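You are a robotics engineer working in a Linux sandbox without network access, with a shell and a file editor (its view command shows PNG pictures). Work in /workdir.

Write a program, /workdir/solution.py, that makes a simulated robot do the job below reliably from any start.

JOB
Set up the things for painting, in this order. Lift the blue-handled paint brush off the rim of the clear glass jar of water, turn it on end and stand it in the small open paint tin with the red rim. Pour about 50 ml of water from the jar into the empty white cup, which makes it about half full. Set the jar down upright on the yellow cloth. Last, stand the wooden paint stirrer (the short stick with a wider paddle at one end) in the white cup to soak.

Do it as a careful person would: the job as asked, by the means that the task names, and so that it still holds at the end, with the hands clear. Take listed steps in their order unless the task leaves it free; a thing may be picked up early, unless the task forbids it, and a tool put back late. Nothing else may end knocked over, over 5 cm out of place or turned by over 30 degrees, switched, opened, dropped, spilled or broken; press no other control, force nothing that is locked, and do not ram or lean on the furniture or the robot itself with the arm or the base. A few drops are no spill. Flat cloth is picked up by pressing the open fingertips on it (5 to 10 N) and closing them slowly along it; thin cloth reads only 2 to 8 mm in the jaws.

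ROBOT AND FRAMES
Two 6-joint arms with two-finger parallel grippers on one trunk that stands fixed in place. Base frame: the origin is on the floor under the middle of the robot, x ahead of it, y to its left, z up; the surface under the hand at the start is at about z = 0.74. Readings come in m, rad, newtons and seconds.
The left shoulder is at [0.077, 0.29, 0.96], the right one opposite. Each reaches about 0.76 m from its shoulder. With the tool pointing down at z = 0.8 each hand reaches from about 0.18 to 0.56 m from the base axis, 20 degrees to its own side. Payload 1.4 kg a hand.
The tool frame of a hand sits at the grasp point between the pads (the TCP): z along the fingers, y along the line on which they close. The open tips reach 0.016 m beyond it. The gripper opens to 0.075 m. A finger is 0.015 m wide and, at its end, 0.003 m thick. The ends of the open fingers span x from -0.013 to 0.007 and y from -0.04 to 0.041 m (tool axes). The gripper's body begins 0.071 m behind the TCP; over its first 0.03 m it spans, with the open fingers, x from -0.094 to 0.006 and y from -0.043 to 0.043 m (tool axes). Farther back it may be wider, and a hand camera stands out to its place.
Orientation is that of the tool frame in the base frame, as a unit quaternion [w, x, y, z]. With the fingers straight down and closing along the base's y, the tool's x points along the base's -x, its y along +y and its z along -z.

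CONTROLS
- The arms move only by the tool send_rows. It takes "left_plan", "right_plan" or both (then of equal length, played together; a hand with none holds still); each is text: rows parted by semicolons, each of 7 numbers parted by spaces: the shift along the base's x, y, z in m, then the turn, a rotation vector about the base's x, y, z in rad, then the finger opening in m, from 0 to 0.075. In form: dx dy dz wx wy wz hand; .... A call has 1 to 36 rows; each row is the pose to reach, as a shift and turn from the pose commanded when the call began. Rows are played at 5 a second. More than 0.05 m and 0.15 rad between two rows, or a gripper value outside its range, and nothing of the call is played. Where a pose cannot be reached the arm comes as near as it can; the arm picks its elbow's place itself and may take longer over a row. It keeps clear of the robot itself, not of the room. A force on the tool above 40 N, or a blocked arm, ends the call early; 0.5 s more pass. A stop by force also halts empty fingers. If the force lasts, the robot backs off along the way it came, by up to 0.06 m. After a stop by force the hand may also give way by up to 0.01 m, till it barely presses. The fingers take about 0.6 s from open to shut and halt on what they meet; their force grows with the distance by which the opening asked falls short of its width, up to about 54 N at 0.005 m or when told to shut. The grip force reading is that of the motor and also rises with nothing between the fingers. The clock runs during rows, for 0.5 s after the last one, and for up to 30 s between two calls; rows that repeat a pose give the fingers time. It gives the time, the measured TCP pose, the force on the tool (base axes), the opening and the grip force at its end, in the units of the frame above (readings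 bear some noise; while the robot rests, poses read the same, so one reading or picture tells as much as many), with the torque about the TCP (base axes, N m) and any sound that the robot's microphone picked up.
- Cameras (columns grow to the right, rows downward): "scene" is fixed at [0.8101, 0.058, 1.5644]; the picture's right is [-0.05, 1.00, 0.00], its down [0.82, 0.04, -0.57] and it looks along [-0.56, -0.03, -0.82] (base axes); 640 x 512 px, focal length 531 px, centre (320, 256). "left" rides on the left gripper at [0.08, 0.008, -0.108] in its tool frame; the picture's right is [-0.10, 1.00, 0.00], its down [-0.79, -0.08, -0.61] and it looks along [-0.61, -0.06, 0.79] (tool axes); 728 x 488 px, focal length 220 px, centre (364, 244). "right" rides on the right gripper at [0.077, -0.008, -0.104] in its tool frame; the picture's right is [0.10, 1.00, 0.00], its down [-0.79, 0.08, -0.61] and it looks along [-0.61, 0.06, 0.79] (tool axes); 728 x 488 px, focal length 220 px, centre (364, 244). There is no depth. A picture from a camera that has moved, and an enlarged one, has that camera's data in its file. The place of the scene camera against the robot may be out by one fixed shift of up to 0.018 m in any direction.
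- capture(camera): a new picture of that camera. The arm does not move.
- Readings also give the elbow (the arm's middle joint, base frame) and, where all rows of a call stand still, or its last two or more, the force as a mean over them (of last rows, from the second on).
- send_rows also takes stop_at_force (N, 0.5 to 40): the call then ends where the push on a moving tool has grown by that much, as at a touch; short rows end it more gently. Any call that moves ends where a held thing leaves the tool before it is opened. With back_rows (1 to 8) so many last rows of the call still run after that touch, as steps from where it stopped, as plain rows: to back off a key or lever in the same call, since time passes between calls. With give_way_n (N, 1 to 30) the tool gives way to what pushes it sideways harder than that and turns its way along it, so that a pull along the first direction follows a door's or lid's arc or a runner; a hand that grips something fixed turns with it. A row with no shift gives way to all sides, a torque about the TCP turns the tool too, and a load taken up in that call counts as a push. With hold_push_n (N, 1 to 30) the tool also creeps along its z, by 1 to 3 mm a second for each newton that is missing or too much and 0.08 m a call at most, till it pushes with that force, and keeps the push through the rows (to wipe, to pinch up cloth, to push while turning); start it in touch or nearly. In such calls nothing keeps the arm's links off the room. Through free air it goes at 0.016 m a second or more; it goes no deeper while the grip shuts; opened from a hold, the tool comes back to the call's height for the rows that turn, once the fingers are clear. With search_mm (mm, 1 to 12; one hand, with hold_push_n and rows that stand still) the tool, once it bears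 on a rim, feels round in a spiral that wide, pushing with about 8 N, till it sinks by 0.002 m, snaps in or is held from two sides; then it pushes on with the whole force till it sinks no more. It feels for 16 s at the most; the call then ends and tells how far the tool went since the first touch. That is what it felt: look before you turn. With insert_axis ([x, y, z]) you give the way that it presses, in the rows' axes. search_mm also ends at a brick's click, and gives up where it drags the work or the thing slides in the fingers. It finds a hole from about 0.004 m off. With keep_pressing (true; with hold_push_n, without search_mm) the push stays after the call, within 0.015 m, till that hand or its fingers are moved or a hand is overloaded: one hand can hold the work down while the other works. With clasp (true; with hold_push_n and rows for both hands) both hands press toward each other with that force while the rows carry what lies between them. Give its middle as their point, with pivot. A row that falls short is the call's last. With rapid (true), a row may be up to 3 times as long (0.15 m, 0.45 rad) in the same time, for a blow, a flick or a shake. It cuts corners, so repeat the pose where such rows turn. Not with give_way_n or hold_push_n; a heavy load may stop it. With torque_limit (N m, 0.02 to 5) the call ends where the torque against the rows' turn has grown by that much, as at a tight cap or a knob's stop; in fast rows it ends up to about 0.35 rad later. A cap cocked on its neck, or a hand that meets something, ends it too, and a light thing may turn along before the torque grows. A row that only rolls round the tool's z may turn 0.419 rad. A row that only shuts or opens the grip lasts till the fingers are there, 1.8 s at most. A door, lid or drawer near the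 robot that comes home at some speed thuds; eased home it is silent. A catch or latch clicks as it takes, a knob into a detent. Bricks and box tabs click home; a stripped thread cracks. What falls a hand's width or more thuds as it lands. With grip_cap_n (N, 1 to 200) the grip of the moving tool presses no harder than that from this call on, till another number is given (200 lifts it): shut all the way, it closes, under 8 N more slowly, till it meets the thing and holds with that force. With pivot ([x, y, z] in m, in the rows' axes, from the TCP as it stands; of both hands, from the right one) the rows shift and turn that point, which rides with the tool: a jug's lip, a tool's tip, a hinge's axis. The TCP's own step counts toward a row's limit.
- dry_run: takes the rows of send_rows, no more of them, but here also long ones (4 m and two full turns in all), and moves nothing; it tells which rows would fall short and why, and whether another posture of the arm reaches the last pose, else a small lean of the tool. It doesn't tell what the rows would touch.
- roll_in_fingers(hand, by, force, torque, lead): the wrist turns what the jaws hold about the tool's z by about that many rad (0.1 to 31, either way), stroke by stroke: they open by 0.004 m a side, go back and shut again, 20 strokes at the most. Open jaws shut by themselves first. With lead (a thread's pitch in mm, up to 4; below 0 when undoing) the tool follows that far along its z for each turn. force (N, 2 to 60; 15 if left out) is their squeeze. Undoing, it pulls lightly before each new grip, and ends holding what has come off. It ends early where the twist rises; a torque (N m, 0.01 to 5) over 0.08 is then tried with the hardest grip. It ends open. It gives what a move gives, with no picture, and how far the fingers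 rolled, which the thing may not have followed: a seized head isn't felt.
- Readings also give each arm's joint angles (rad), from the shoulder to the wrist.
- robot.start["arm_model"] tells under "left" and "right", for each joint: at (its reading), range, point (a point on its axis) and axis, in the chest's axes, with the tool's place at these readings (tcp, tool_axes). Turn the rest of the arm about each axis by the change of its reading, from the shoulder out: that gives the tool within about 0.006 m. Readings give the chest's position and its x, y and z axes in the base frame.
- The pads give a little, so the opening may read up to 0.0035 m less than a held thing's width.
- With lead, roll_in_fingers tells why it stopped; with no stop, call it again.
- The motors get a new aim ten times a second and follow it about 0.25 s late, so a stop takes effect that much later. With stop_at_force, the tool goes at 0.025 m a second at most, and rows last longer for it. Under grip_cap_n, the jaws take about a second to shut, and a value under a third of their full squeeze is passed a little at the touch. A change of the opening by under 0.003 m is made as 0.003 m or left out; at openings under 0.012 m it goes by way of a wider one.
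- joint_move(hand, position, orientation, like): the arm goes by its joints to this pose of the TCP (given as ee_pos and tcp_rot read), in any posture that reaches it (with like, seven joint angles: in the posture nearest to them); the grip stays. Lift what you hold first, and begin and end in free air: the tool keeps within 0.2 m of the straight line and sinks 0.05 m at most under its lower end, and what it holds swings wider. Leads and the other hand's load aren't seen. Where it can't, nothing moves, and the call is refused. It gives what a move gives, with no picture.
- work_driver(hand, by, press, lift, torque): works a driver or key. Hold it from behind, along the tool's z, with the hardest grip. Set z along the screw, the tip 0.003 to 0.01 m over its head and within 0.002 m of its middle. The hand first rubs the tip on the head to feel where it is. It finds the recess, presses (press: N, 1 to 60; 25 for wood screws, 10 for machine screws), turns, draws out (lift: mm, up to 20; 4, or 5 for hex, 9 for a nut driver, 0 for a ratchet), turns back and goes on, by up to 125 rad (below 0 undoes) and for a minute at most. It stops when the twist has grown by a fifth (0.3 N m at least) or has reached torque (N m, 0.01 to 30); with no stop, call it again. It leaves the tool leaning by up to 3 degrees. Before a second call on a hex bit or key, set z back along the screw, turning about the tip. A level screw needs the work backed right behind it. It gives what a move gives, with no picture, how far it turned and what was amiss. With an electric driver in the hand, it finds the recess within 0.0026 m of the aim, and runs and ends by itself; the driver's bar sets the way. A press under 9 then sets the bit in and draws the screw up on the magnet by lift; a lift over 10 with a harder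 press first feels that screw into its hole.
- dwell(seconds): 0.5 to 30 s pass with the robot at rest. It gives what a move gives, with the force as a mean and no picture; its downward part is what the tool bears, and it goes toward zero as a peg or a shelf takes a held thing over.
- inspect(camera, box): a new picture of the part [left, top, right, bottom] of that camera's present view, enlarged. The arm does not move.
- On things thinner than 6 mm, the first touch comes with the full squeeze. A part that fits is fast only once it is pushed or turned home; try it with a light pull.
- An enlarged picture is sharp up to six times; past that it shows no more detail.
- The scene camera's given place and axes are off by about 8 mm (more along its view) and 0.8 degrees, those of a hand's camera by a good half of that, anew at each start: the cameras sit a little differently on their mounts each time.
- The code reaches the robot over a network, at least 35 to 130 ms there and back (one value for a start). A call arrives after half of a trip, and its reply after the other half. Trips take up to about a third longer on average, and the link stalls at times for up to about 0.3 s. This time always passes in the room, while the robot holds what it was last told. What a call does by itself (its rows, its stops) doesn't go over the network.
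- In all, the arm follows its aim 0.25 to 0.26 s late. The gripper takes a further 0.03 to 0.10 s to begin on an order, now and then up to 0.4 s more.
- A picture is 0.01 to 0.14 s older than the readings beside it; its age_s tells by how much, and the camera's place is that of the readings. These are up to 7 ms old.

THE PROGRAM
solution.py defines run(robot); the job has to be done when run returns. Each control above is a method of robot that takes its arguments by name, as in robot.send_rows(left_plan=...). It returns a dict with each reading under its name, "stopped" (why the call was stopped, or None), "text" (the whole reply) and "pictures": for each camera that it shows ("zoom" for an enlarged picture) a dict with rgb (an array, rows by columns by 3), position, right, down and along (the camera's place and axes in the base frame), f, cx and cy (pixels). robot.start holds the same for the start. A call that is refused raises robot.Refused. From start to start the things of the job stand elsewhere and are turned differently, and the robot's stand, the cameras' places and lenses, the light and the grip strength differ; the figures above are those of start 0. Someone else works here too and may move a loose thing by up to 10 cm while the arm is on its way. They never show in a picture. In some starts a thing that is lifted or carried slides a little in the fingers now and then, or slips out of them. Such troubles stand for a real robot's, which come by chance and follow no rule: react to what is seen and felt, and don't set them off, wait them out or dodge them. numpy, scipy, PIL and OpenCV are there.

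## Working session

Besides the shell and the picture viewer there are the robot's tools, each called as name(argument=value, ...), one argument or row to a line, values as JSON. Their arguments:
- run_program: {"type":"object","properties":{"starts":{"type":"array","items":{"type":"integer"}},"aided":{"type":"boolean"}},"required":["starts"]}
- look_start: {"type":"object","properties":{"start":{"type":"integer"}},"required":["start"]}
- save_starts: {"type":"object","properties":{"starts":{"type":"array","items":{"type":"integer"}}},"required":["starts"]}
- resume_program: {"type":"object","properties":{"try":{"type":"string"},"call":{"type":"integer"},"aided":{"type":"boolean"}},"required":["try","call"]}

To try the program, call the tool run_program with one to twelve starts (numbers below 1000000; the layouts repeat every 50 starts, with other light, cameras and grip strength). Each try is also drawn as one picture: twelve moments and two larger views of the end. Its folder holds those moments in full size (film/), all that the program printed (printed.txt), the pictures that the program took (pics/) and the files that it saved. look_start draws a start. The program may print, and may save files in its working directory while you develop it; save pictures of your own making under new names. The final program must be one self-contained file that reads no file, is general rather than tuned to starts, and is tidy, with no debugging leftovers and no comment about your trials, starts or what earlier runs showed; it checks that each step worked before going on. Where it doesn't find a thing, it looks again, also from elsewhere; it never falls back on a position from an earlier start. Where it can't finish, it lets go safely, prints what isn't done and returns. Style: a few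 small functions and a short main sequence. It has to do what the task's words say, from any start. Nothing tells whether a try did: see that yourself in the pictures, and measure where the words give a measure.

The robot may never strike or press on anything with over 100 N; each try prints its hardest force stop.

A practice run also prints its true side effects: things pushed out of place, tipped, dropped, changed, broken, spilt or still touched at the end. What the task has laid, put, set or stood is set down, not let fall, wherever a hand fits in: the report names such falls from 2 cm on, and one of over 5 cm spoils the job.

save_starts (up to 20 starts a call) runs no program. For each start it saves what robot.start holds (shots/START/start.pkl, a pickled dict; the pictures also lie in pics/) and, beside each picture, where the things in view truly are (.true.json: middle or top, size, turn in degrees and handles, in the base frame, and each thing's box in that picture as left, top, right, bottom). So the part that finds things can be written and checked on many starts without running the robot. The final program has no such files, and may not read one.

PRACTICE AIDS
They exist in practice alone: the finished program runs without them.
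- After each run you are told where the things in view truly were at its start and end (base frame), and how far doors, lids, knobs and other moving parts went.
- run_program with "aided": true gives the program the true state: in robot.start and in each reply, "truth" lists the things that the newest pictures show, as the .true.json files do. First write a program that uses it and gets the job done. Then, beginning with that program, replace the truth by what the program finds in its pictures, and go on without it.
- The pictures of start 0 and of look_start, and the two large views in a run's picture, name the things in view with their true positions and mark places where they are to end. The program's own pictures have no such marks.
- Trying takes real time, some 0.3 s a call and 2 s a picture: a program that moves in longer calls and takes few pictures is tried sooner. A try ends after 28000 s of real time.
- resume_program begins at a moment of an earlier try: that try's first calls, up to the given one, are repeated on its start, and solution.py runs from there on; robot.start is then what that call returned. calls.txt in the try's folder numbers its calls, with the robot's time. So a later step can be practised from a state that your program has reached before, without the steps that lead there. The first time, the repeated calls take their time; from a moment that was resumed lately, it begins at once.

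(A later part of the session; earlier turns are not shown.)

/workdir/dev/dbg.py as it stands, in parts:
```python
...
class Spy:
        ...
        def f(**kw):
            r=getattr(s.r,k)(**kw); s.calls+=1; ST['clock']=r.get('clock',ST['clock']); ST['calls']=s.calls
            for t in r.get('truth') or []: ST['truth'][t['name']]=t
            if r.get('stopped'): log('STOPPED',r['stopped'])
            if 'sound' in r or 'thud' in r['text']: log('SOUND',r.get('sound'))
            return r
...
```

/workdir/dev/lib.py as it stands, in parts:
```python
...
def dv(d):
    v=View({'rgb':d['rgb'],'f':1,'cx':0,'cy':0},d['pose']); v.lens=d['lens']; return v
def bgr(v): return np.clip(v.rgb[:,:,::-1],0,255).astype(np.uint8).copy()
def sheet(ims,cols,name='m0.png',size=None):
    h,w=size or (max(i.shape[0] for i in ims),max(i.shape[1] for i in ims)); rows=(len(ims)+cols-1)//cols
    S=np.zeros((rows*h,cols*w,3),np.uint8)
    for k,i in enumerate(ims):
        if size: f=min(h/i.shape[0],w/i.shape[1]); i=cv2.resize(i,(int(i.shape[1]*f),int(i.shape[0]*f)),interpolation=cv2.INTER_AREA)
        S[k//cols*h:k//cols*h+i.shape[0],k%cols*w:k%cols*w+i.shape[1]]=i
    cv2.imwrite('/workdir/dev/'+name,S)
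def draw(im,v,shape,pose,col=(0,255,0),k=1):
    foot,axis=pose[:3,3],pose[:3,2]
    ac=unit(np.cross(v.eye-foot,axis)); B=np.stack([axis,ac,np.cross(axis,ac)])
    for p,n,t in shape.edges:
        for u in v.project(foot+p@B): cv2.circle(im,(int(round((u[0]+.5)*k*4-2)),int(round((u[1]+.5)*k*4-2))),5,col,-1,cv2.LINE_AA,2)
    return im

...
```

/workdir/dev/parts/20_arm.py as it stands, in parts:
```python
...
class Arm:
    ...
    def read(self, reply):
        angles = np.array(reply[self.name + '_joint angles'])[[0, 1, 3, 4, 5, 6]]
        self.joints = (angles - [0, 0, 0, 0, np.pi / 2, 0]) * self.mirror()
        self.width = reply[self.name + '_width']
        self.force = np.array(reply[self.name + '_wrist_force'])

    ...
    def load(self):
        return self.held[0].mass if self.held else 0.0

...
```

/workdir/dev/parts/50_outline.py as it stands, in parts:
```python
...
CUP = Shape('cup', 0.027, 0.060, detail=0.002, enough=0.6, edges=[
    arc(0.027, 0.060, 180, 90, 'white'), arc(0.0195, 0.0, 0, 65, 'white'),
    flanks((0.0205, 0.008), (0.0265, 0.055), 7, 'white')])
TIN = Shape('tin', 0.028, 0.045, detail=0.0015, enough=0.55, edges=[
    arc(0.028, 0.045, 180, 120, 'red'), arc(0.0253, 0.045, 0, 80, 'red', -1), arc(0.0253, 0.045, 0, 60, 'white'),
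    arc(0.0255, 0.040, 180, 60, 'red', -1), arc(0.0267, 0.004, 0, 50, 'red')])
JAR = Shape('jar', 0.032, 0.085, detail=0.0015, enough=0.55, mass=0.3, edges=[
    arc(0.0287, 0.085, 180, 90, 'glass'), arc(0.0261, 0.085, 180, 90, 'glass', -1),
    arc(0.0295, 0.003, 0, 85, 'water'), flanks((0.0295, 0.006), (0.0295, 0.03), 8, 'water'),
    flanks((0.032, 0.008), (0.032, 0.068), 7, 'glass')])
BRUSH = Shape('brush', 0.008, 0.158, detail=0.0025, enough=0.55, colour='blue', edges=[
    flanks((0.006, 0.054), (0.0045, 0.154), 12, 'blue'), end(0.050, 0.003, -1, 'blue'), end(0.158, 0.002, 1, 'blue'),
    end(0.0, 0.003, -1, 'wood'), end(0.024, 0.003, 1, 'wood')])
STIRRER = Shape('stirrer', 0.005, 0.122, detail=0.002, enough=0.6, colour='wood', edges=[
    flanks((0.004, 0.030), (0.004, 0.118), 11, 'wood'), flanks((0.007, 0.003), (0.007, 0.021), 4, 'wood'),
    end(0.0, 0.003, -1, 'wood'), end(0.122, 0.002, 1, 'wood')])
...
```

run_program(
  starts=[0,5,16],
  aided=true,
)

```text
start 0: the program ran to its end; ended at 196 s after 142 calls; force stops 0; side effects: none; picture: runs/009_start0/film.png
truly, at the start (base frame, m): paint brush middle [0.406, 0.071, 0.83], turned -90.0 degrees; paint pot middle [0.415, 0.186, 0.763], turned 24.0 degrees; water jar middle [0.405, 0.07, 0.782], turned -90.0 degrees; mixing cup middle [0.372, -0.047, 0.77], turned 180.0 degrees; yellow duster middle [0.623, 0.106, 0.74], its own corners [[0.523, 0.21, 0.741], [0.517, 0.012, 0.741], [0.716, 0.006, 0.742], [0.722, 0.203, 0.741]], 100% lying open; paint stirrer middle [0.242, -0.168, 0.744], turned -148.0 degrees; model skip middle [0.53, -0.045, 0.763], turned 0.0 degrees; spare wheel middle [0.52, -0.295, 0.751], turned -90.0 degrees; model timber middle [0.585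, -0.188, 0.747], turned -85.0 degrees; model timber middle [0.61, -0.125, 0.747], turned -104.0 degrees; model timber middle [0.6, -0.21, 0.747], turned -86.0 degrees
truly, at the end (base frame, m): paint brush middle [0.434, 0.215, 0.806], turned -118.0 degrees; paint pot middle [0.415, 0.185, 0.763], turned 24.0 degrees; water jar middle [0.405, 0.07, 0.782], turned -90.0 degrees; mixing cup middle [0.372, -0.047, 0.77], turned 180.0 degrees; yellow duster middle [0.623, 0.106, 0.74], its own corners [[0.523, 0.21, 0.741], [0.517, 0.012, 0.741], [0.716, 0.006, 0.742], [0.722, 0.203, 0.741]], 100% lying open; paint stirrer middle [0.242, -0.168, 0.744], turned -148.0 degrees; model skip middle [0.53, -0.045, 0.763], turned 0.0 degrees; stray screw middle [0.482, -0.107, 0.742], turned -106.0 degrees; cup of nuts middle [0.655, -0.035, 0.77], turned -90.0 degrees; model timber middle [0.61, -0.125, 0.747], turned -104.0 degrees; model timber middle [0.585, -0.188, 0.747], turned -85.0 degrees; model timber middle [0.6, -0.21, 0.747], turned -86.0 degrees; spare wheel middle [0.52, -0.295, 0.751], turned -90.0 degrees; orange battery middle [0.76, 0.04, 0.75], turned -96.0 degrees; purple battery middle [0.77, -0.02, 0.75], turned -81.0 degrees; blue model drum middle [0.758, -0.158, 0.771], turned -20.0 degrees
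truly, parts that move: far cab door turns from 0 (shut) to 80 (open) degrees: 0 at the start, 0 to 0 on the way, 0 at the end; truck front wheels turns from 0 (shut) to 360 (open) degrees: -0 at the start, -0 to -0 on the way, -0 at the end
done: stand the brush in the tin
the jar is not where it was; trying again
Traceback (most recent call last):
  File "solution.py", line 1246, in run
    try: _run(Spy(robot))
         ~~~~^^^^^^^^^^^^
  File "solution.py", line 1194, in run
    persist(step, bench)
    ~~~~~~~^^^^^^^^^^^^^
  File "solution.py", line 1175, in persist
    return step(bench)
  File "solution.py", line 1132, in pour
    arm = take_jar(bench)
  File "solution.py", line 1124, in take_jar
    arm, grasp = best_jar_grasp(bench, bench.find_cloth())
                 ~~~~~~~~~~~~~~^^^^^^^^^^^^^^^^^^^^^^^^^^^
  File "solution.py", line 1232, in g
    t=time.time(); r=f(*a,**k); log(name,'#%d'%ST.get('calls',0),res(r,*a),'(%.0fs)'%(time.time()-t)); return r
                     ~^^^^^^^^
  File "solution.py", line 1113, in best_jar_grasp
    raise Trouble('no hand can take the jar to the cup and the cloth')
<run_path>.Trouble: no hand can take the jar to the cup and the cloth

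start 5: the program ran to its end; ended at 286 s after 228 calls; force stops 0; side effects: none; picture: runs/009_start5/film.png
truly, at the start (base frame, m): paint brush middle [0.406, 0.021, 0.83], turned -90.0 degrees; paint pot middle [0.352, 0.266, 0.763], turned -3.0 degrees; water jar middle [0.405, 0.02, 0.782], turned -90.0 degrees; mixing cup middle [0.4, -0.064, 0.77], turned -139.0 degrees; yellow duster middle [0.623, 0.056, 0.74], its own corners [[0.523, 0.16, 0.741], [0.517, -0.038, 0.741], [0.716, -0.044, 0.742], [0.722, 0.153, 0.741]], 100% lying open; paint stirrer middle [0.317, -0.207, 0.744], turned -95.0 degrees; model skip middle [0.53, -0.095, 0.763], turned 0.0 degrees; spare floor panel middle [0.545, 0.35, 0.744], turned -90.0 degrees; model timber middle [0.585, -0.238, 0.747], turned -85.0 degrees
truly, at the end (base frame, m): paint brush middle [0.365, 0.302, 0.807], turned -110.0 degrees; paint pot middle [0.352, 0.266, 0.763], turned -3.0 degrees; water jar middle [0.405, 0.02, 0.782], turned -90.0 degrees; mixing cup middle [0.4, -0.064, 0.77], turned -139.0 degrees; yellow duster middle [0.623, 0.056, 0.74], its own corners [[0.523, 0.16, 0.741], [0.517, -0.038, 0.741], [0.716, -0.044, 0.742], [0.722, 0.153, 0.741]], 100% lying open; paint stirrer middle [0.317, -0.207, 0.744], turned -95.0 degrees; model skip middle [0.53, -0.095, 0.763], turned 0.0 degrees; model timber middle [0.61, -0.175, 0.747], turned -104.0 degrees; cup of nuts middle [0.655, -0.085, 0.77], turned -90.0 degrees; model timber middle [0.585, -0.238, 0.747], turned -85.0 degrees; model timber middle [0.6, -0.26, 0.747], turned -86.0 degrees; stray screw middle [0.48, 0.255, 0.742], turned -35.0 degrees; spare wheel middle [0.52, -0.345, 0.751],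 turned -90.0 degrees; orange battery middle [0.76, -0.01, 0.75], turned -96.0 degrees; purple battery middle [0.77, -0.07, 0.75], turned -81.0 degrees; model pallet middle [0.625, -0.355, 0.745], turned -99.0 degrees
truly, parts that move: far cab door turns from 0 (shut) to 80 (open) degrees: 0 at the start, 0 to 0 on the way, 0 at the end; near cab door turns from 0 (shut) to 80 (open) degrees: 0 at the start, 0 to 0 on the way, 0 at the end
done: stand the brush in the tin
the jar is not where it was; trying again
the jar is not where it was; trying again
the jar is not where it was; trying again
the jar is not where it was; trying again
the jar is not where it was; trying again
the jar is not where it was; trying again
Traceback (most recent call last):
  File "solution.py", line 1246, in run
    try: _run(Spy(robot))
         ~~~~^^^^^^^^^^^^
  File "solution.py", line 1194, in run
    persist(step, bench)
    ~~~~~~~^^^^^^^^^^^^^
  File "solution.py", line 1178, in persist
    raise Trouble('it went wrong too often')
<run_path>.Trouble: it went wrong too often

start 16: the program ran to its end; ended at 211 s after 153 calls; force stops 0; side effects: water jar is still touched; picture: runs/009_start16/film.png
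truly, at the start (base frame, m): paint brush middle [0.406, 0.121, 0.83], turned -90.0 degrees; paint pot middle [0.371, 0.197, 0.763], turned 94.0 degrees; water jar middle [0.405, 0.12, 0.782], turned -90.0 degrees; mixing cup middle [0.424, 0.011, 0.77], turned 96.0 degrees; yellow duster middle [0.623, 0.156, 0.74], its own corners [[0.523, 0.26, 0.741], [0.517, 0.062, 0.741], [0.716, 0.056, 0.742], [0.722, 0.253, 0.741]], 100% lying open; paint stirrer middle [0.344, -0.084, 0.744], turned 68.0 degrees; stray screw middle [0.48, 0.355, 0.742], turned -35.0 degrees; model skip middle [0.53, 0.005, 0.763], turned 0.0 degrees; spare floor panel middle [0.545, 0.45, 0.744], turned -90.0 degrees; spare wheel middle [0.52, -0.245, 0.751], turned -90.0 degrees; model timber middle [0.585, -0.138, 0.747], turned -85.0 degrees; model timber middle [0.61, -0.075, 0.747], turned -104.0 degrees; stray screw middle [0.464, 0.543, 0.742], turned -111.0 degrees; model timber middle [0.6, -0.16, 0.747], turned -86.0 degrees
truly, at the end (base frame, m): paint brush middle [0.395, 0.229, 0.807], turned -128.0 degrees; paint pot middle [0.371, 0.197, 0.763], turned 94.0 degrees; water jar middle [0.449, 0.044, 0.868], turned -166.0 degrees; mixing cup middle [0.424, 0.011, 0.77], turned 96.0 degrees; yellow duster middle [0.623, 0.156, 0.74], its own corners [[0.523, 0.26, 0.741], [0.517, 0.062, 0.741], [0.716, 0.056, 0.742], [0.722, 0.253, 0.741]], 100% lying open; paint stirrer middle [0.344, -0.084, 0.744], turned 68.0 degrees; model skip middle [0.53, 0.005, 0.763], turned 0.0 degrees; cup of nuts middle [0.655, 0.015, 0.77], turned -90.0 degrees; model timber middle [0.61, -0.075, 0.747], turned -104.0 degrees; model timber middle [0.585, -0.138, 0.747], turned -85.0 degrees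; model timber middle [0.6, -0.16, 0.747], turned -86.0 degrees; near cab door middle [0.225, -0.545, 0.899], turned to 0.0 degrees (shut 0.0, open 80.0); far cab door middle [0.399, -0.545, 0.899], turned to 0.0 degrees (shut 0.0, open 80.0); spare wheel middle [0.52, -0.245, 0.751], turned -90.0 degrees; stray screw middle [0.48, 0.355, 0.742], turned -35.0 degrees; orange battery middle [0.76, 0.09, 0.75], turned -96.0 degrees
truly, parts that move: near cab door turns from 0 (shut) to 80 (open) degrees: 0 at the start, 0 to 0 on the way, 0 at the end; far cab door turns from 0 (shut) to 80 (open) degrees: 0 at the start, 0 to 0 on the way, 0 at the end; truck front wheels turns from 0 (shut) to 360 (open) degrees: -0 at the start, -0 to -0 on the way, -0 at the end
done: stand the brush in the tin
the cup is not where it was; trying again
Traceback (most recent call last):
  File "solution.py", line 1246, in run
    try: _run(Spy(robot))
         ~~~~^^^^^^^^^^^^
  File "solution.py", line 1194, in run
    persist(step, bench)
    ~~~~~~~^^^^^^^^^^^^^
  File "solution.py", line 1175, in persist
    return step(bench)
  File "solution.py", line 1135, in pour
    travel(bench, arm, tool_for(arm, pouring(planned, way, rad(10))), 0.6)
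    ~~~~~~^^^^^^^^^^^^^^^^^^^^^^^^^^^^^^^^^^^^^^^^^^^^^^^^^^^^^^^^^^^^^^^^
  File "solution.py", line 1232, in g
    t=time.time(); r=f(*a,**k); log(name,'#%d'%ST.get('calls',0),res(r,*a),'(%.0fs)'%(time.time()-t)); return r
                     ~^^^^^^^^
  File "solution.py", line 821, in travel
    raise Trouble(f'the {arm.name} arm finds no clear way')
<run_path>.Trouble: the left arm finds no clear way
```

```bash
cd /workdir/dev; wc -l parts/* | tail -12; cut -c1-190 ../runs/009_start0/log.txt | grep -v '^ ' -v | head -70
```

```text
   96 parts/10_geometry.py
  172 parts/20_arm.py
  110 parts/30_views.py
  104 parts/40_rig.py
  137 parts/50_outline.py
  104 parts/60_bench.py
  106 parts/70_plan.py
  214 parts/80_sticks.py
  120 parts/85_jar.py
   32 parts/90_main.py
 1195 total
<run_path>.Trouble: no hand can take the jar to the cup and the cloth
```

```bash
cd /workdir/dev; cut -c1-170 ../runs/009_start0/log.txt | head -64 | sed 's/  */ /g'
```

```text
 86.6 calibrated #37 138s [114, 120, 122, 103, 221, 184, 77, 84, 151, 62, 142, 104, 195, 190, 147, 145]
 86.6 fit tin [18, 19] 0.91 0.50 d [-0. -1.8 0. ] 0.0 | at [424.5 181.7 762.5] tilt 0 | err [ 9.5 -4.3 -0.5]
 86.6 fit tin [20, 21] 0.20 0.06 d [-0.3 -0.5 0. ] 0.0 | at [571.2 -34.5 762.5] tilt 0 | err [ 156.2 -220.5 -0.5]
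 86.6 fit cup [23, 24] 0.94 1.00 d [0.4 0.9 0. ] 0.0 | at [379.9 -51.1 770. ] tilt 0 | err [ 7.9 -4.1 0. ]
 86.6 fit cup [25, 26] 0.46 0.56 d [1.8 0.9 0. ] 0.0 | at [663.3 -40.6 770. ] tilt 0 | err [291.3 6.4 0. ]
 86.6 fit cup [27, 28] 0.37 0.21 d [-11.4 3.8 0. ] 0.0 | at [ 633.6 -286.7 770. ] tilt 0 | err [ 261.6 -239.7 0. ]
 86.6 fit brush [30, 31] 0.89 0.74 d [ 1.1 -0.6 -0. ] 0.2 | at [414.8 67.4 831. ] tilt 90 | err [ 8.8 -3.6 1. ]
 86.6 fit brush [30, 31] 0.40 0.36 d [ 1.2 15.5 -0. ] 0.2 | at [415. 83.5 831. ] tilt 90 | err [ 9. 12.5 1. ]
 86.6 fit brush [32, 33] 0.73 0.64 d [1.1 0.1 0. ] 0.1 | at [415.2 116.1 831. ] tilt 90 | err [ 9.2 45.1 1. ]
 86.6 fit brush [32, 33] 0.35 0.36 d [ 3.6 -14.1 0. ] 1.7 | at [415.3 101.9 831. ] tilt 90 | err [ 9.3 30.9 1. ]
 86.6 fit brush [34, 35] 0.78 -0.00 d [ 0.4 -1.2 0. ] 0.4 | at [366.9 60.8 746. ] tilt 90 | err [-39.1 -10.2 -84. ]
 86.6 fit brush [34, 35] 0.35 0.00 d [ 4.5 14.7 0. ] 2.3 | at [367.3 76.8 746. ] tilt 90 | err [-38.7 5.8 -84. ]
 86.6 fit jar [37, 38] 0.33 0.59 d [ -8.8 -11.6 0. ] 0.0 | at [424.7 53.4 782.5] tilt 0 | err [ 19.7 -16.6 0.5]
 86.6 fit jar [39, 40] 0.50 0.36 d [ 2. -1.6 0. ] 0.0 | at [621.5 -92.6 782.5] tilt 0 | err [ 216.5 -162.6 0.5]
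 86.6 fit jar [41, 42] 0.61 0.11 d [-0.9 0.5 0. ] 0.0 | at [527.1 -41. 782.5] tilt 0 | err [ 122.1 -111. 0.5]
 86.6 fit stirrer [44, 45] 0.83 0.30 d [ 1.2 -1.2 0. ] 1.0 | at [ 246.6 -172.3 744. ] tilt 90 | err [ 4.6 -4.3 0. ]
 86.6 fit stirrer [44, 45] 0.66 0.24 d [-1.7 3.2 0. ] 4.2 | at [ 246.7 -172.6 744. ] tilt 90 | err [ 4.7 -4.6 0. ]
 86.6 fit stirrer [46, 47] 0.46 -0.00 d [1.2 0.3 0. ] 1.0 | at [517.2 -92.6 744. ] tilt 90 | err [275.2 75.4 0. ]
 86.6 fit stirrer [46, 47] 0.49 -0.00 d [12.2 4.4 0. ] 1.8 | at [528.3 -91.4 744. ] tilt 90 | err [286.3 76.6 0. ]
 86.6 fit stirrer [48, 49] 0.21 0.40 d [10.3 6.3 0. ] 0.1 | at [ 631.3 -213.6 744. ] tilt 90 | err [389.3 -45.6 0. ]
 86.6 fit stirrer [48, 49] 0.33 0.30 d [9.7 6. 0. ] 0.7 | at [ 630.7 -214.8 744. ] tilt 90 | err [388.7 -46.8 0. ]
 86.6 fit tin [51, 52] 0.96 0.40 d [-0.2 0.3 0. ] 0.0 | at [424.3 182. 762.5] tilt 0 | err [ 9.3 -4. -0.5]
 86.6 fit brush [53, 54] 0.93 0.69 d [-1.2 -0.9 -0. ] 0.4 | at [414.1 66.6 831. ] tilt 90 | err [ 8.1 -4.4 1. ]
 86.6 fit brush [53, 54] 0.36 0.34 d [-2.3 10.1 -0. ] 1.2 | at [414.1 77.6 831. ] tilt 90 | err [8.1 6.6 1. ]
 86.6 best_stick_grasp #75 (np.float64(0.025), 'left', array([-20.9, 30.1, 102.4, 39.7, 28.4, 69.1])) (0s)
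 134.2 travel #76 ('left', array([-15.1, 22.5, 96.4, 56.7, 29.7, 75.5])) (8s)
 134.2 fit brush [55, 56] 0.95 0.54 d [ 1.5 -0.3 0. ] 0.3 | at [415.1 66.3 831. ] tilt 90 | err [ 9.1 -4.7 1. ]
 134.2 fit brush [55, 56] 0.38 0.43 d [ 0.4 15.1 0. ] 0.4 | at [415. 81.7 831. ] tilt 90 | err [ 9. 10.7 1. ]
 137.9 reach #80 ('left', array([ 0.1, -1.1, 1.5]), 'w33.5', array([0.2, 0.4, 1.3])) (5s)
 137.9 fit brush [57, 58] 0.76 0.52 d [-0.5 -0.9 -0. ] 0.2 | at [415. 65.4 831. ] tilt 90 | err [ 9. -5.6 1. ]
 137.9 fit brush [57, 58] 0.36 0.40 d [ 0.7 14.8 0. ] 0.6 | at [415. 81.1 831. ] tilt 90 | err [ 9. 10.1 1. ]
 141.8 reach #84 ('left', array([ 0.3, -1. , -0.4]), 'w33.5', array([-0.4, 1.7, 1.3])) (5s)
 143.9 grip #85 w9.0 (5s)
 145.7 fit tin [59, 60] 0.96 0.47 d [ 0. -0.1 0. ] 0.0 | at [424.3 181.9 762.5] tilt 0 | err [ 9.3 -4.1 -0.5]
 151.4 travel #89 ('left', array([-33. , 29.4, 95.4, 62.1, -44.4, 88.9])) (10s)
 151.4 fit brush [61, 62] 0.54 0.52 d [-3.6 -1.2 4.5] 2.2 | at [436.9 208.4 897. ] tilt 18 | err [ 8.9 -2.6 4. ]
 151.4 fit tin [63, 64] 0.91 0.20 d [-0.3 0.2 0. ] 0.0 | at [423.9 182. 762.5] tilt 0 | err [ 8.9 -4. -0.5]
 153.8 reach #94 ('left', array([ 0.3, -1. , 0.7]), 'w9.0', array([0. , 1. , 1.1])) (3s)
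 153.8 fit brush [65, 66] 0.55 0.65 d [-3.4 -4.5 4.8] 3.1 | at [437.5 209.2 884.2] tilt 18 | err [ 8.5 -2.8 3.2]
 153.8 fit tin [67, 68] 0.91 0.20 d [0. 0.3 0. ] 0.0 | at [423.9 182.3 762.5] tilt 0 | err [ 8.9 -3.7 -0.5]
 156.4 reach #99 ('left', array([-0.6, -1.3, -0.9]), 'w9.0', array([-0.6, 1.6, 1.1])) (3s)
 160.4 reach #102 ('left', array([-1. , -0.9, -2.8]), 'w8.7', array([0.8, 0. , 3.3])) (15s)
 166.2 reach #105 ('left', array([-1.5, -1.3, -3. ]), 'w8.7', array([-1.9, 2.4, 5. ])) (20s)
 167.7 grip #106 w16.7 (6s)
 169.3 grip #107 w33.8 (5s)
 171.5 fit tin [69, 70] 0.93 0.64 d [-0. -0.5 0. ] 0.0 | at [423.9 181.8 762.5] tilt 0 | err [ 8.9 -3.2 -0.5]
 171.5 fit brush [71, 72] 0.61 0.62 d [-3. -7.8 -0.4] 2.4 | at [440.4 208.1 803.3] tilt 44 | err [ 6.4 -6.9 -2.7]
 179.7 travel #113 ('left', array([ 5.6, -28.9, 106. , 74.2, -0.2, -0.1])) (9s)
 179.7 PRINT done: stand the brush in the tin
 179.7 fit cup [73, 74] 0.75 0.98 d [-1.6 0.5 0. ] 0.0 | at [378.3 -50.5 770. ] tilt 0 | err [ 6.3 -3.5 0. ]
 179.7 fit jar [75, 76] 0.61 0.14 d [0.8 0.4 0. ] 0.0 | at [527.9 -40.6 782.5] tilt 0 | err [ 122.9 -110.6 0.5]
 179.7 best_jar_grasp #118 ('right', array([40. , 55. , 78.1, 23.5, 47.4, 61.4]), 'down 37') (1s)
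 187.7 travel #121 ('right', array([47.7, 47.4, 78.8, 38.9, 50.1, 72.7])) (6s)
 187.7 fit jar [80, 81] 0.54 0.40 d [-2.2 -1.8 0. ] 0.0 | at [525.8 -42.5 782.5] tilt 0 | err [ 120.8 -112.5 0.5]
 187.7 PRINT the jar is not where it was; trying again
 187.7 fit cup [82, 83] 0.49 0.27 d [ 2.1 -0.5 0. ] 0.0 | at [380.4 -51.1 770. ] tilt 0 | err [ 8.4 -4.1 0. ]
 187.7 fit cup [85, 86] 0.46 0.17 d [2.5 0.9 0. ] 0.0 | at [664. -40.6 770. ] tilt 0 | err [292. 6.4 0. ]
 187.7 fit cup [87, 88] 0.47 -0.14 d [-3.1 -2.2 0. ] 0.0 | at [ 538.4 -292.7 770. ] tilt 0 | err [ 166.4 -245.7 0. ]
 187.7 fit cup [89, 90] 0.36 0.19 d [ -3.1 -15.3 0. ] 0.0 | at [ 641.9 -305.8 770. ] tilt 0 | err [ 269.9 -258.8 0. ]
 187.7 fit cup [92, 93] 0.51 0.40 d [-2.3 3.9 0. ] 0.0 | at [381.7 -51.1 770. ] tilt 0 | err [ 9.7 -4.1 0. ]
 187.7 fit cup [94, 95] 0.28 0.85 d [-0.4 0.2 0. ] 0.0 | at [668.6 -42.8 770. ] tilt 0 | err [296.6 4.2 0. ]
 187.7 fit cup [96, 97] 0.12 0.34 d [4.2 1. 0. ] 0.0 | at [526.2 339. 770. ] tilt 0 | err [154.2 386. 0. ]
 187.7 fit jar [98, 99] 0.55 0.45 d [11.7 -0.9 0. ] 0.0 | at [539.6 -41.5 782.5] tilt 0 | err [ 134.6 -111.5 0.5]
 187.7 PRINT Traceback (most recent call last):
```

```bash
cd /workdir/dev; cat >> lib.py <<'E'
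SH={s.name:s for s in (CUP,TIN,JAR,BRUSH,STIRRER)}
class Run:
    def __init__(s,name):
        s.dir=glob.glob(f'/workdir/runs/{name}')[0]; d=pickle.load(open(s.dir+'/dbg.pkl','rb')); s.meta={v['n']:v for v in d['views']}; s.fits=d['fits']
    def view(s,n):
        m=s.meta[n]; v=dv(dict(rgb=cv2.imread(s.dir+'/v%03d.jpg'%n)[:,:,::-1],pose=m['pose'],lens=m['lens'])); v.cam=m['cam']; return v
    def show(s,ns,over=True):
        out=[]
        for n in ns:
            v=s.view(n); im=bgr(v); F=[f for f in s.fits if n in f['views']]
            if F and over: f=max(F,key=lambda f:max(f['each'])); draw(im,v,SH[f['shape']],f['pose'])
            cv2.putText(im,'%d %s'%(n,v.cam),(5,30),0,1,(0,255,255),2); out.append(im)
        return out
E
cat > show.py <<'E'
exec(open('/workdir/dev/lib.py').read())
ims=[]
for a in sys.argv[2:]:
    r,ns=a.split(':'); ims+=Run(r).show(eval('['+ns+']'),not os.environ.get('PLAIN'))
c=int(sys.argv[1]); w=min(1600//c,640); sheet(ims,c,size=(int(w*0.75),w))
E
python show.py 4 009_start0:37,38,41,52,61,62,63,64,71,72,95,56; for s in 5 16; do grep -E 'jar|PRINT|cup' ../runs/009_start$s/log.txt | cut -c1-150 | sed 's/  */ /g' | head -22; done
```

```text
 88.2 fit cup [25, 26] 0.84 0.98 d [-1.9 1.6 0. ] 0.0 | at [392.6 -62.4 770. ] tilt 0 | err [-7.4 1.6 0. ]
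 88.2 fit cup [27, 28] 0.53 0.34 d [0.6 1.9 0. ] 0.0 | at [648.6 -83.1 770. ] tilt 0 | err [248.6 -19.1 0. ]
 88.2 fit cup [29, 30] 0.18 0.50 d [-14.9 8.8 0. ] 0.0 | at [390.1 22.8 770. ] tilt 0 | err [-9.9 86.8 0. ]
 88.2 fit jar [39, 40] 0.71 0.77 d [-0.1 -0.4 0. ] 0.0 | at [397.4 21.1 782.5] tilt 0 | err [-7.6 1.1 0.5]
 88.2 fit jar [41, 42] 0.34 0.27 d [-6. -9.3 0. ] 0.0 | at [ 756. -116.8 782.5] tilt 0 | err [ 351. -136.8 0.5]
 88.2 fit jar [43, 44] 0.49 0.21 d [0.1 7.5 0. ] 0.0 | at [519.1 335. 782.5] tilt 0 | err [114.1 315. 0.5]
 246.8 PRINT done: stand the brush in the tin
 246.8 fit cup [120, 121] 0.97 0.13 d [ 1. -0.7 0. ] 0.0 | at [393.6 -63. 770. ] tilt 0 | err [-6.4 1. 0. ]
 246.8 fit jar [122, 123] 0.66 0.89 d [ 1.8 -1.2 0. ] 0.0 | at [399.2 20. 782.5] tilt 0 | err [-5.8 -0. 0.5]
 246.8 best_jar_grasp #167 ('right', array([ 36.7, 36.6, 112.3, -7.3, -24.3, -29.5]), 'down 45') (1s)
 255.8 fit jar [127, 128] 0.39 0.55 d [0.7 3.3 0. ] 0.0 | at [399.9 23.2 782.5] tilt 0 | err [-5.1 3.2 0.5]
 255.8 PRINT the jar is not where it was; trying again
 255.8 fit cup [129, 130] 0.73 0.82 d [-0. 0.1 0. ] 0.0 | at [393.6 -62.9 770. ] tilt 0 | err [-6.4 1.1 0. ]
 255.8 fit jar [131, 132] 0.35 0.93 d [ 0.6 -0.6 0. ] 0.0 | at [399.8 19.4 782.5] tilt 0 | err [-5.2 -0.6 0.5]
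 255.8 best_jar_grasp #177 ('right', array([ 36.5, 36.6, 112.2, -7.2, -24.4, -29.6]), 'down 45') (1s)
 260.5 fit jar [136, 137] 0.30 0.56 d [-1.3 2.8 0. ] 0.0 | at [398.4 22.1 782.5] tilt 0 | err [-6.6 2.1 0.5]
 263.0 fit jar [138, 139] 0.39 0.37 d [2.2 0.7 0. ] 0.0 | at [400.7 22.8 782.5] tilt 0 | err [-4.3 2.8 0.5]
 263.0 PRINT the jar is not where it was; trying again
 263.0 fit cup [140, 141] 0.95 0.52 d [ 0.2 -0.3 0. ] 0.0 | at [393.7 -63.2 770. ] tilt 0 | err [-6.3 0.8 0. ]
 263.0 fit jar [142, 143] 0.24 0.91 d [-0.1 -2. 0. ] 0.0 | at [398.4 20.1 782.5] tilt 0 | err [-6.6 0.1 0.5]
 263.0 best_jar_grasp #190 ('right', array([ 36.7, 36.5, 112.5, -7.4, -24.3, -29.4]), 'down 45') (1s)
 268.0 fit jar [147, 148] 0.35 0.57 d [-1.2 -2.1 0. ] 0.0 | at [397.2 18. 782.5] tilt 0 | err [-7.8 -2. 0.5]
 87.2 fit cup [25, 26] 0.72 0.88 d [-3.1 -1.7 0. ] 0.0 | at [421.4 9.3 770. ] tilt 0 | err [-2.6 -1.7 0. ]
 87.2 fit cup [27, 28] 0.24 0.81 d [-6.3 -0.7 0. ] 0.0 | at [649.2 14.8 770. ] tilt 0 | err [225.2 3.8 0. ]
 87.2 fit cup [29, 30] 0.48 0.20 d [-0.7 0.3 0. ] 0.0 | at [408.8 125.3 770. ] tilt 0 | err [-15.2 114.3 0. ]
 87.2 fit jar [39, 40] 0.68 0.90 d [-0.7 -0.4 0. ] 0.0 | at [401.3 118.6 782.5] tilt 0 | err [-3.7 -1.4 0.5]
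 87.2 fit jar [41, 42] 0.49 0.51 d [ 2.1 -13.7 0. ] 0.0 | at [641.1 7.8 782.5] tilt 0 | err [ 236.1 -112.2 0.5]
 87.2 fit jar [43, 44] 0.37 0.36 d [13.7 5.2 0. ] 0.0 | at [ 591.2 -187.8 782.5] tilt 0 | err [ 186.2 -307.8 0.5]
 179.7 PRINT done: stand the brush in the tin
 179.7 fit cup [82, 83] 0.83 0.93 d [3.3 1.2 0. ] 0.0 | at [424.7 10.5 770. ] tilt 0 | err [ 0.7 -0.5 0. ]
 179.7 fit jar [84, 85] 0.79 0.81 d [2.9 1.5 0. ] 0.0 | at [404.3 120.1 782.5] tilt 0 | err [-0.7 0.1 0.5]
 179.7 best_jar_grasp #124 ('left', array([-23.6, 22.4, 140.3, -27.1, 14.3, 16.1]), 'down 45') (1s)
 186.0 fit jar [89, 90] 0.81 0.63 d [-0.7 -0.4 0. ] 0.0 | at [403.5 119.7 782.5] tilt 0 | err [-1.5 -0.3 0.5]
 189.4 fit jar [91, 92] 0.81 0.53 d [ 0. -0. 0.] 0.0 | at [403.6 119.7 782.5] tilt 0 | err [-1.4 -0.3 0.5]
 195.8 fit cup [93, 94] 0.81 0.22 d [-1.7 -0.3 0. ] 0.0 | at [423. 10.1 770. ] tilt 0 | err [-1. -0.9 0. ]
 205.6 fit jar [95, 96] 0.38 0.75 d [-2.9 -5.1 4.5] 12.9 | at [451.2 49.5 871.9] tilt 5 | err [2.2 5.5 2.9]
 205.6 fit cup [97, 98] 0.46 0.41 d [1.1 1.2 0. ] 0.0 | at [424.1 11.3 770. ] tilt 0 | err [0.1 0.3 0. ]
 205.6 PRINT the cup is not where it was; trying again
 205.6 fit cup [99, 100] 0.46 0.42 d [1.1 1.2 0. ] 0.0 | at [424.1 11.3 770. ] tilt 0 | err [0.1 0.3 0. ]
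 205.6 fit cup [102, 103] 0.70 0.00 d [-0.5 -0.2 0. ] 0.0 | at [655. 15.3 770. ] tilt 0 | err [231. 4.3 0. ]
 205.6 fit cup [104, 105] 0.45 0.43 d [-2. 0.4 0. ] 0.0 | at [424. 11.4 770. ] tilt 0 | err [0. 0.4 0. ]
 205.6 fit cup [106, 107] 0.36 0.00 d [ 2.5 -0.8 0. ] 0.0 | at [196. -19.8 770. ] tilt 0 | err [-228. -30.8 0. ]
 205.6 PRINT Traceback (most recent call last):
```

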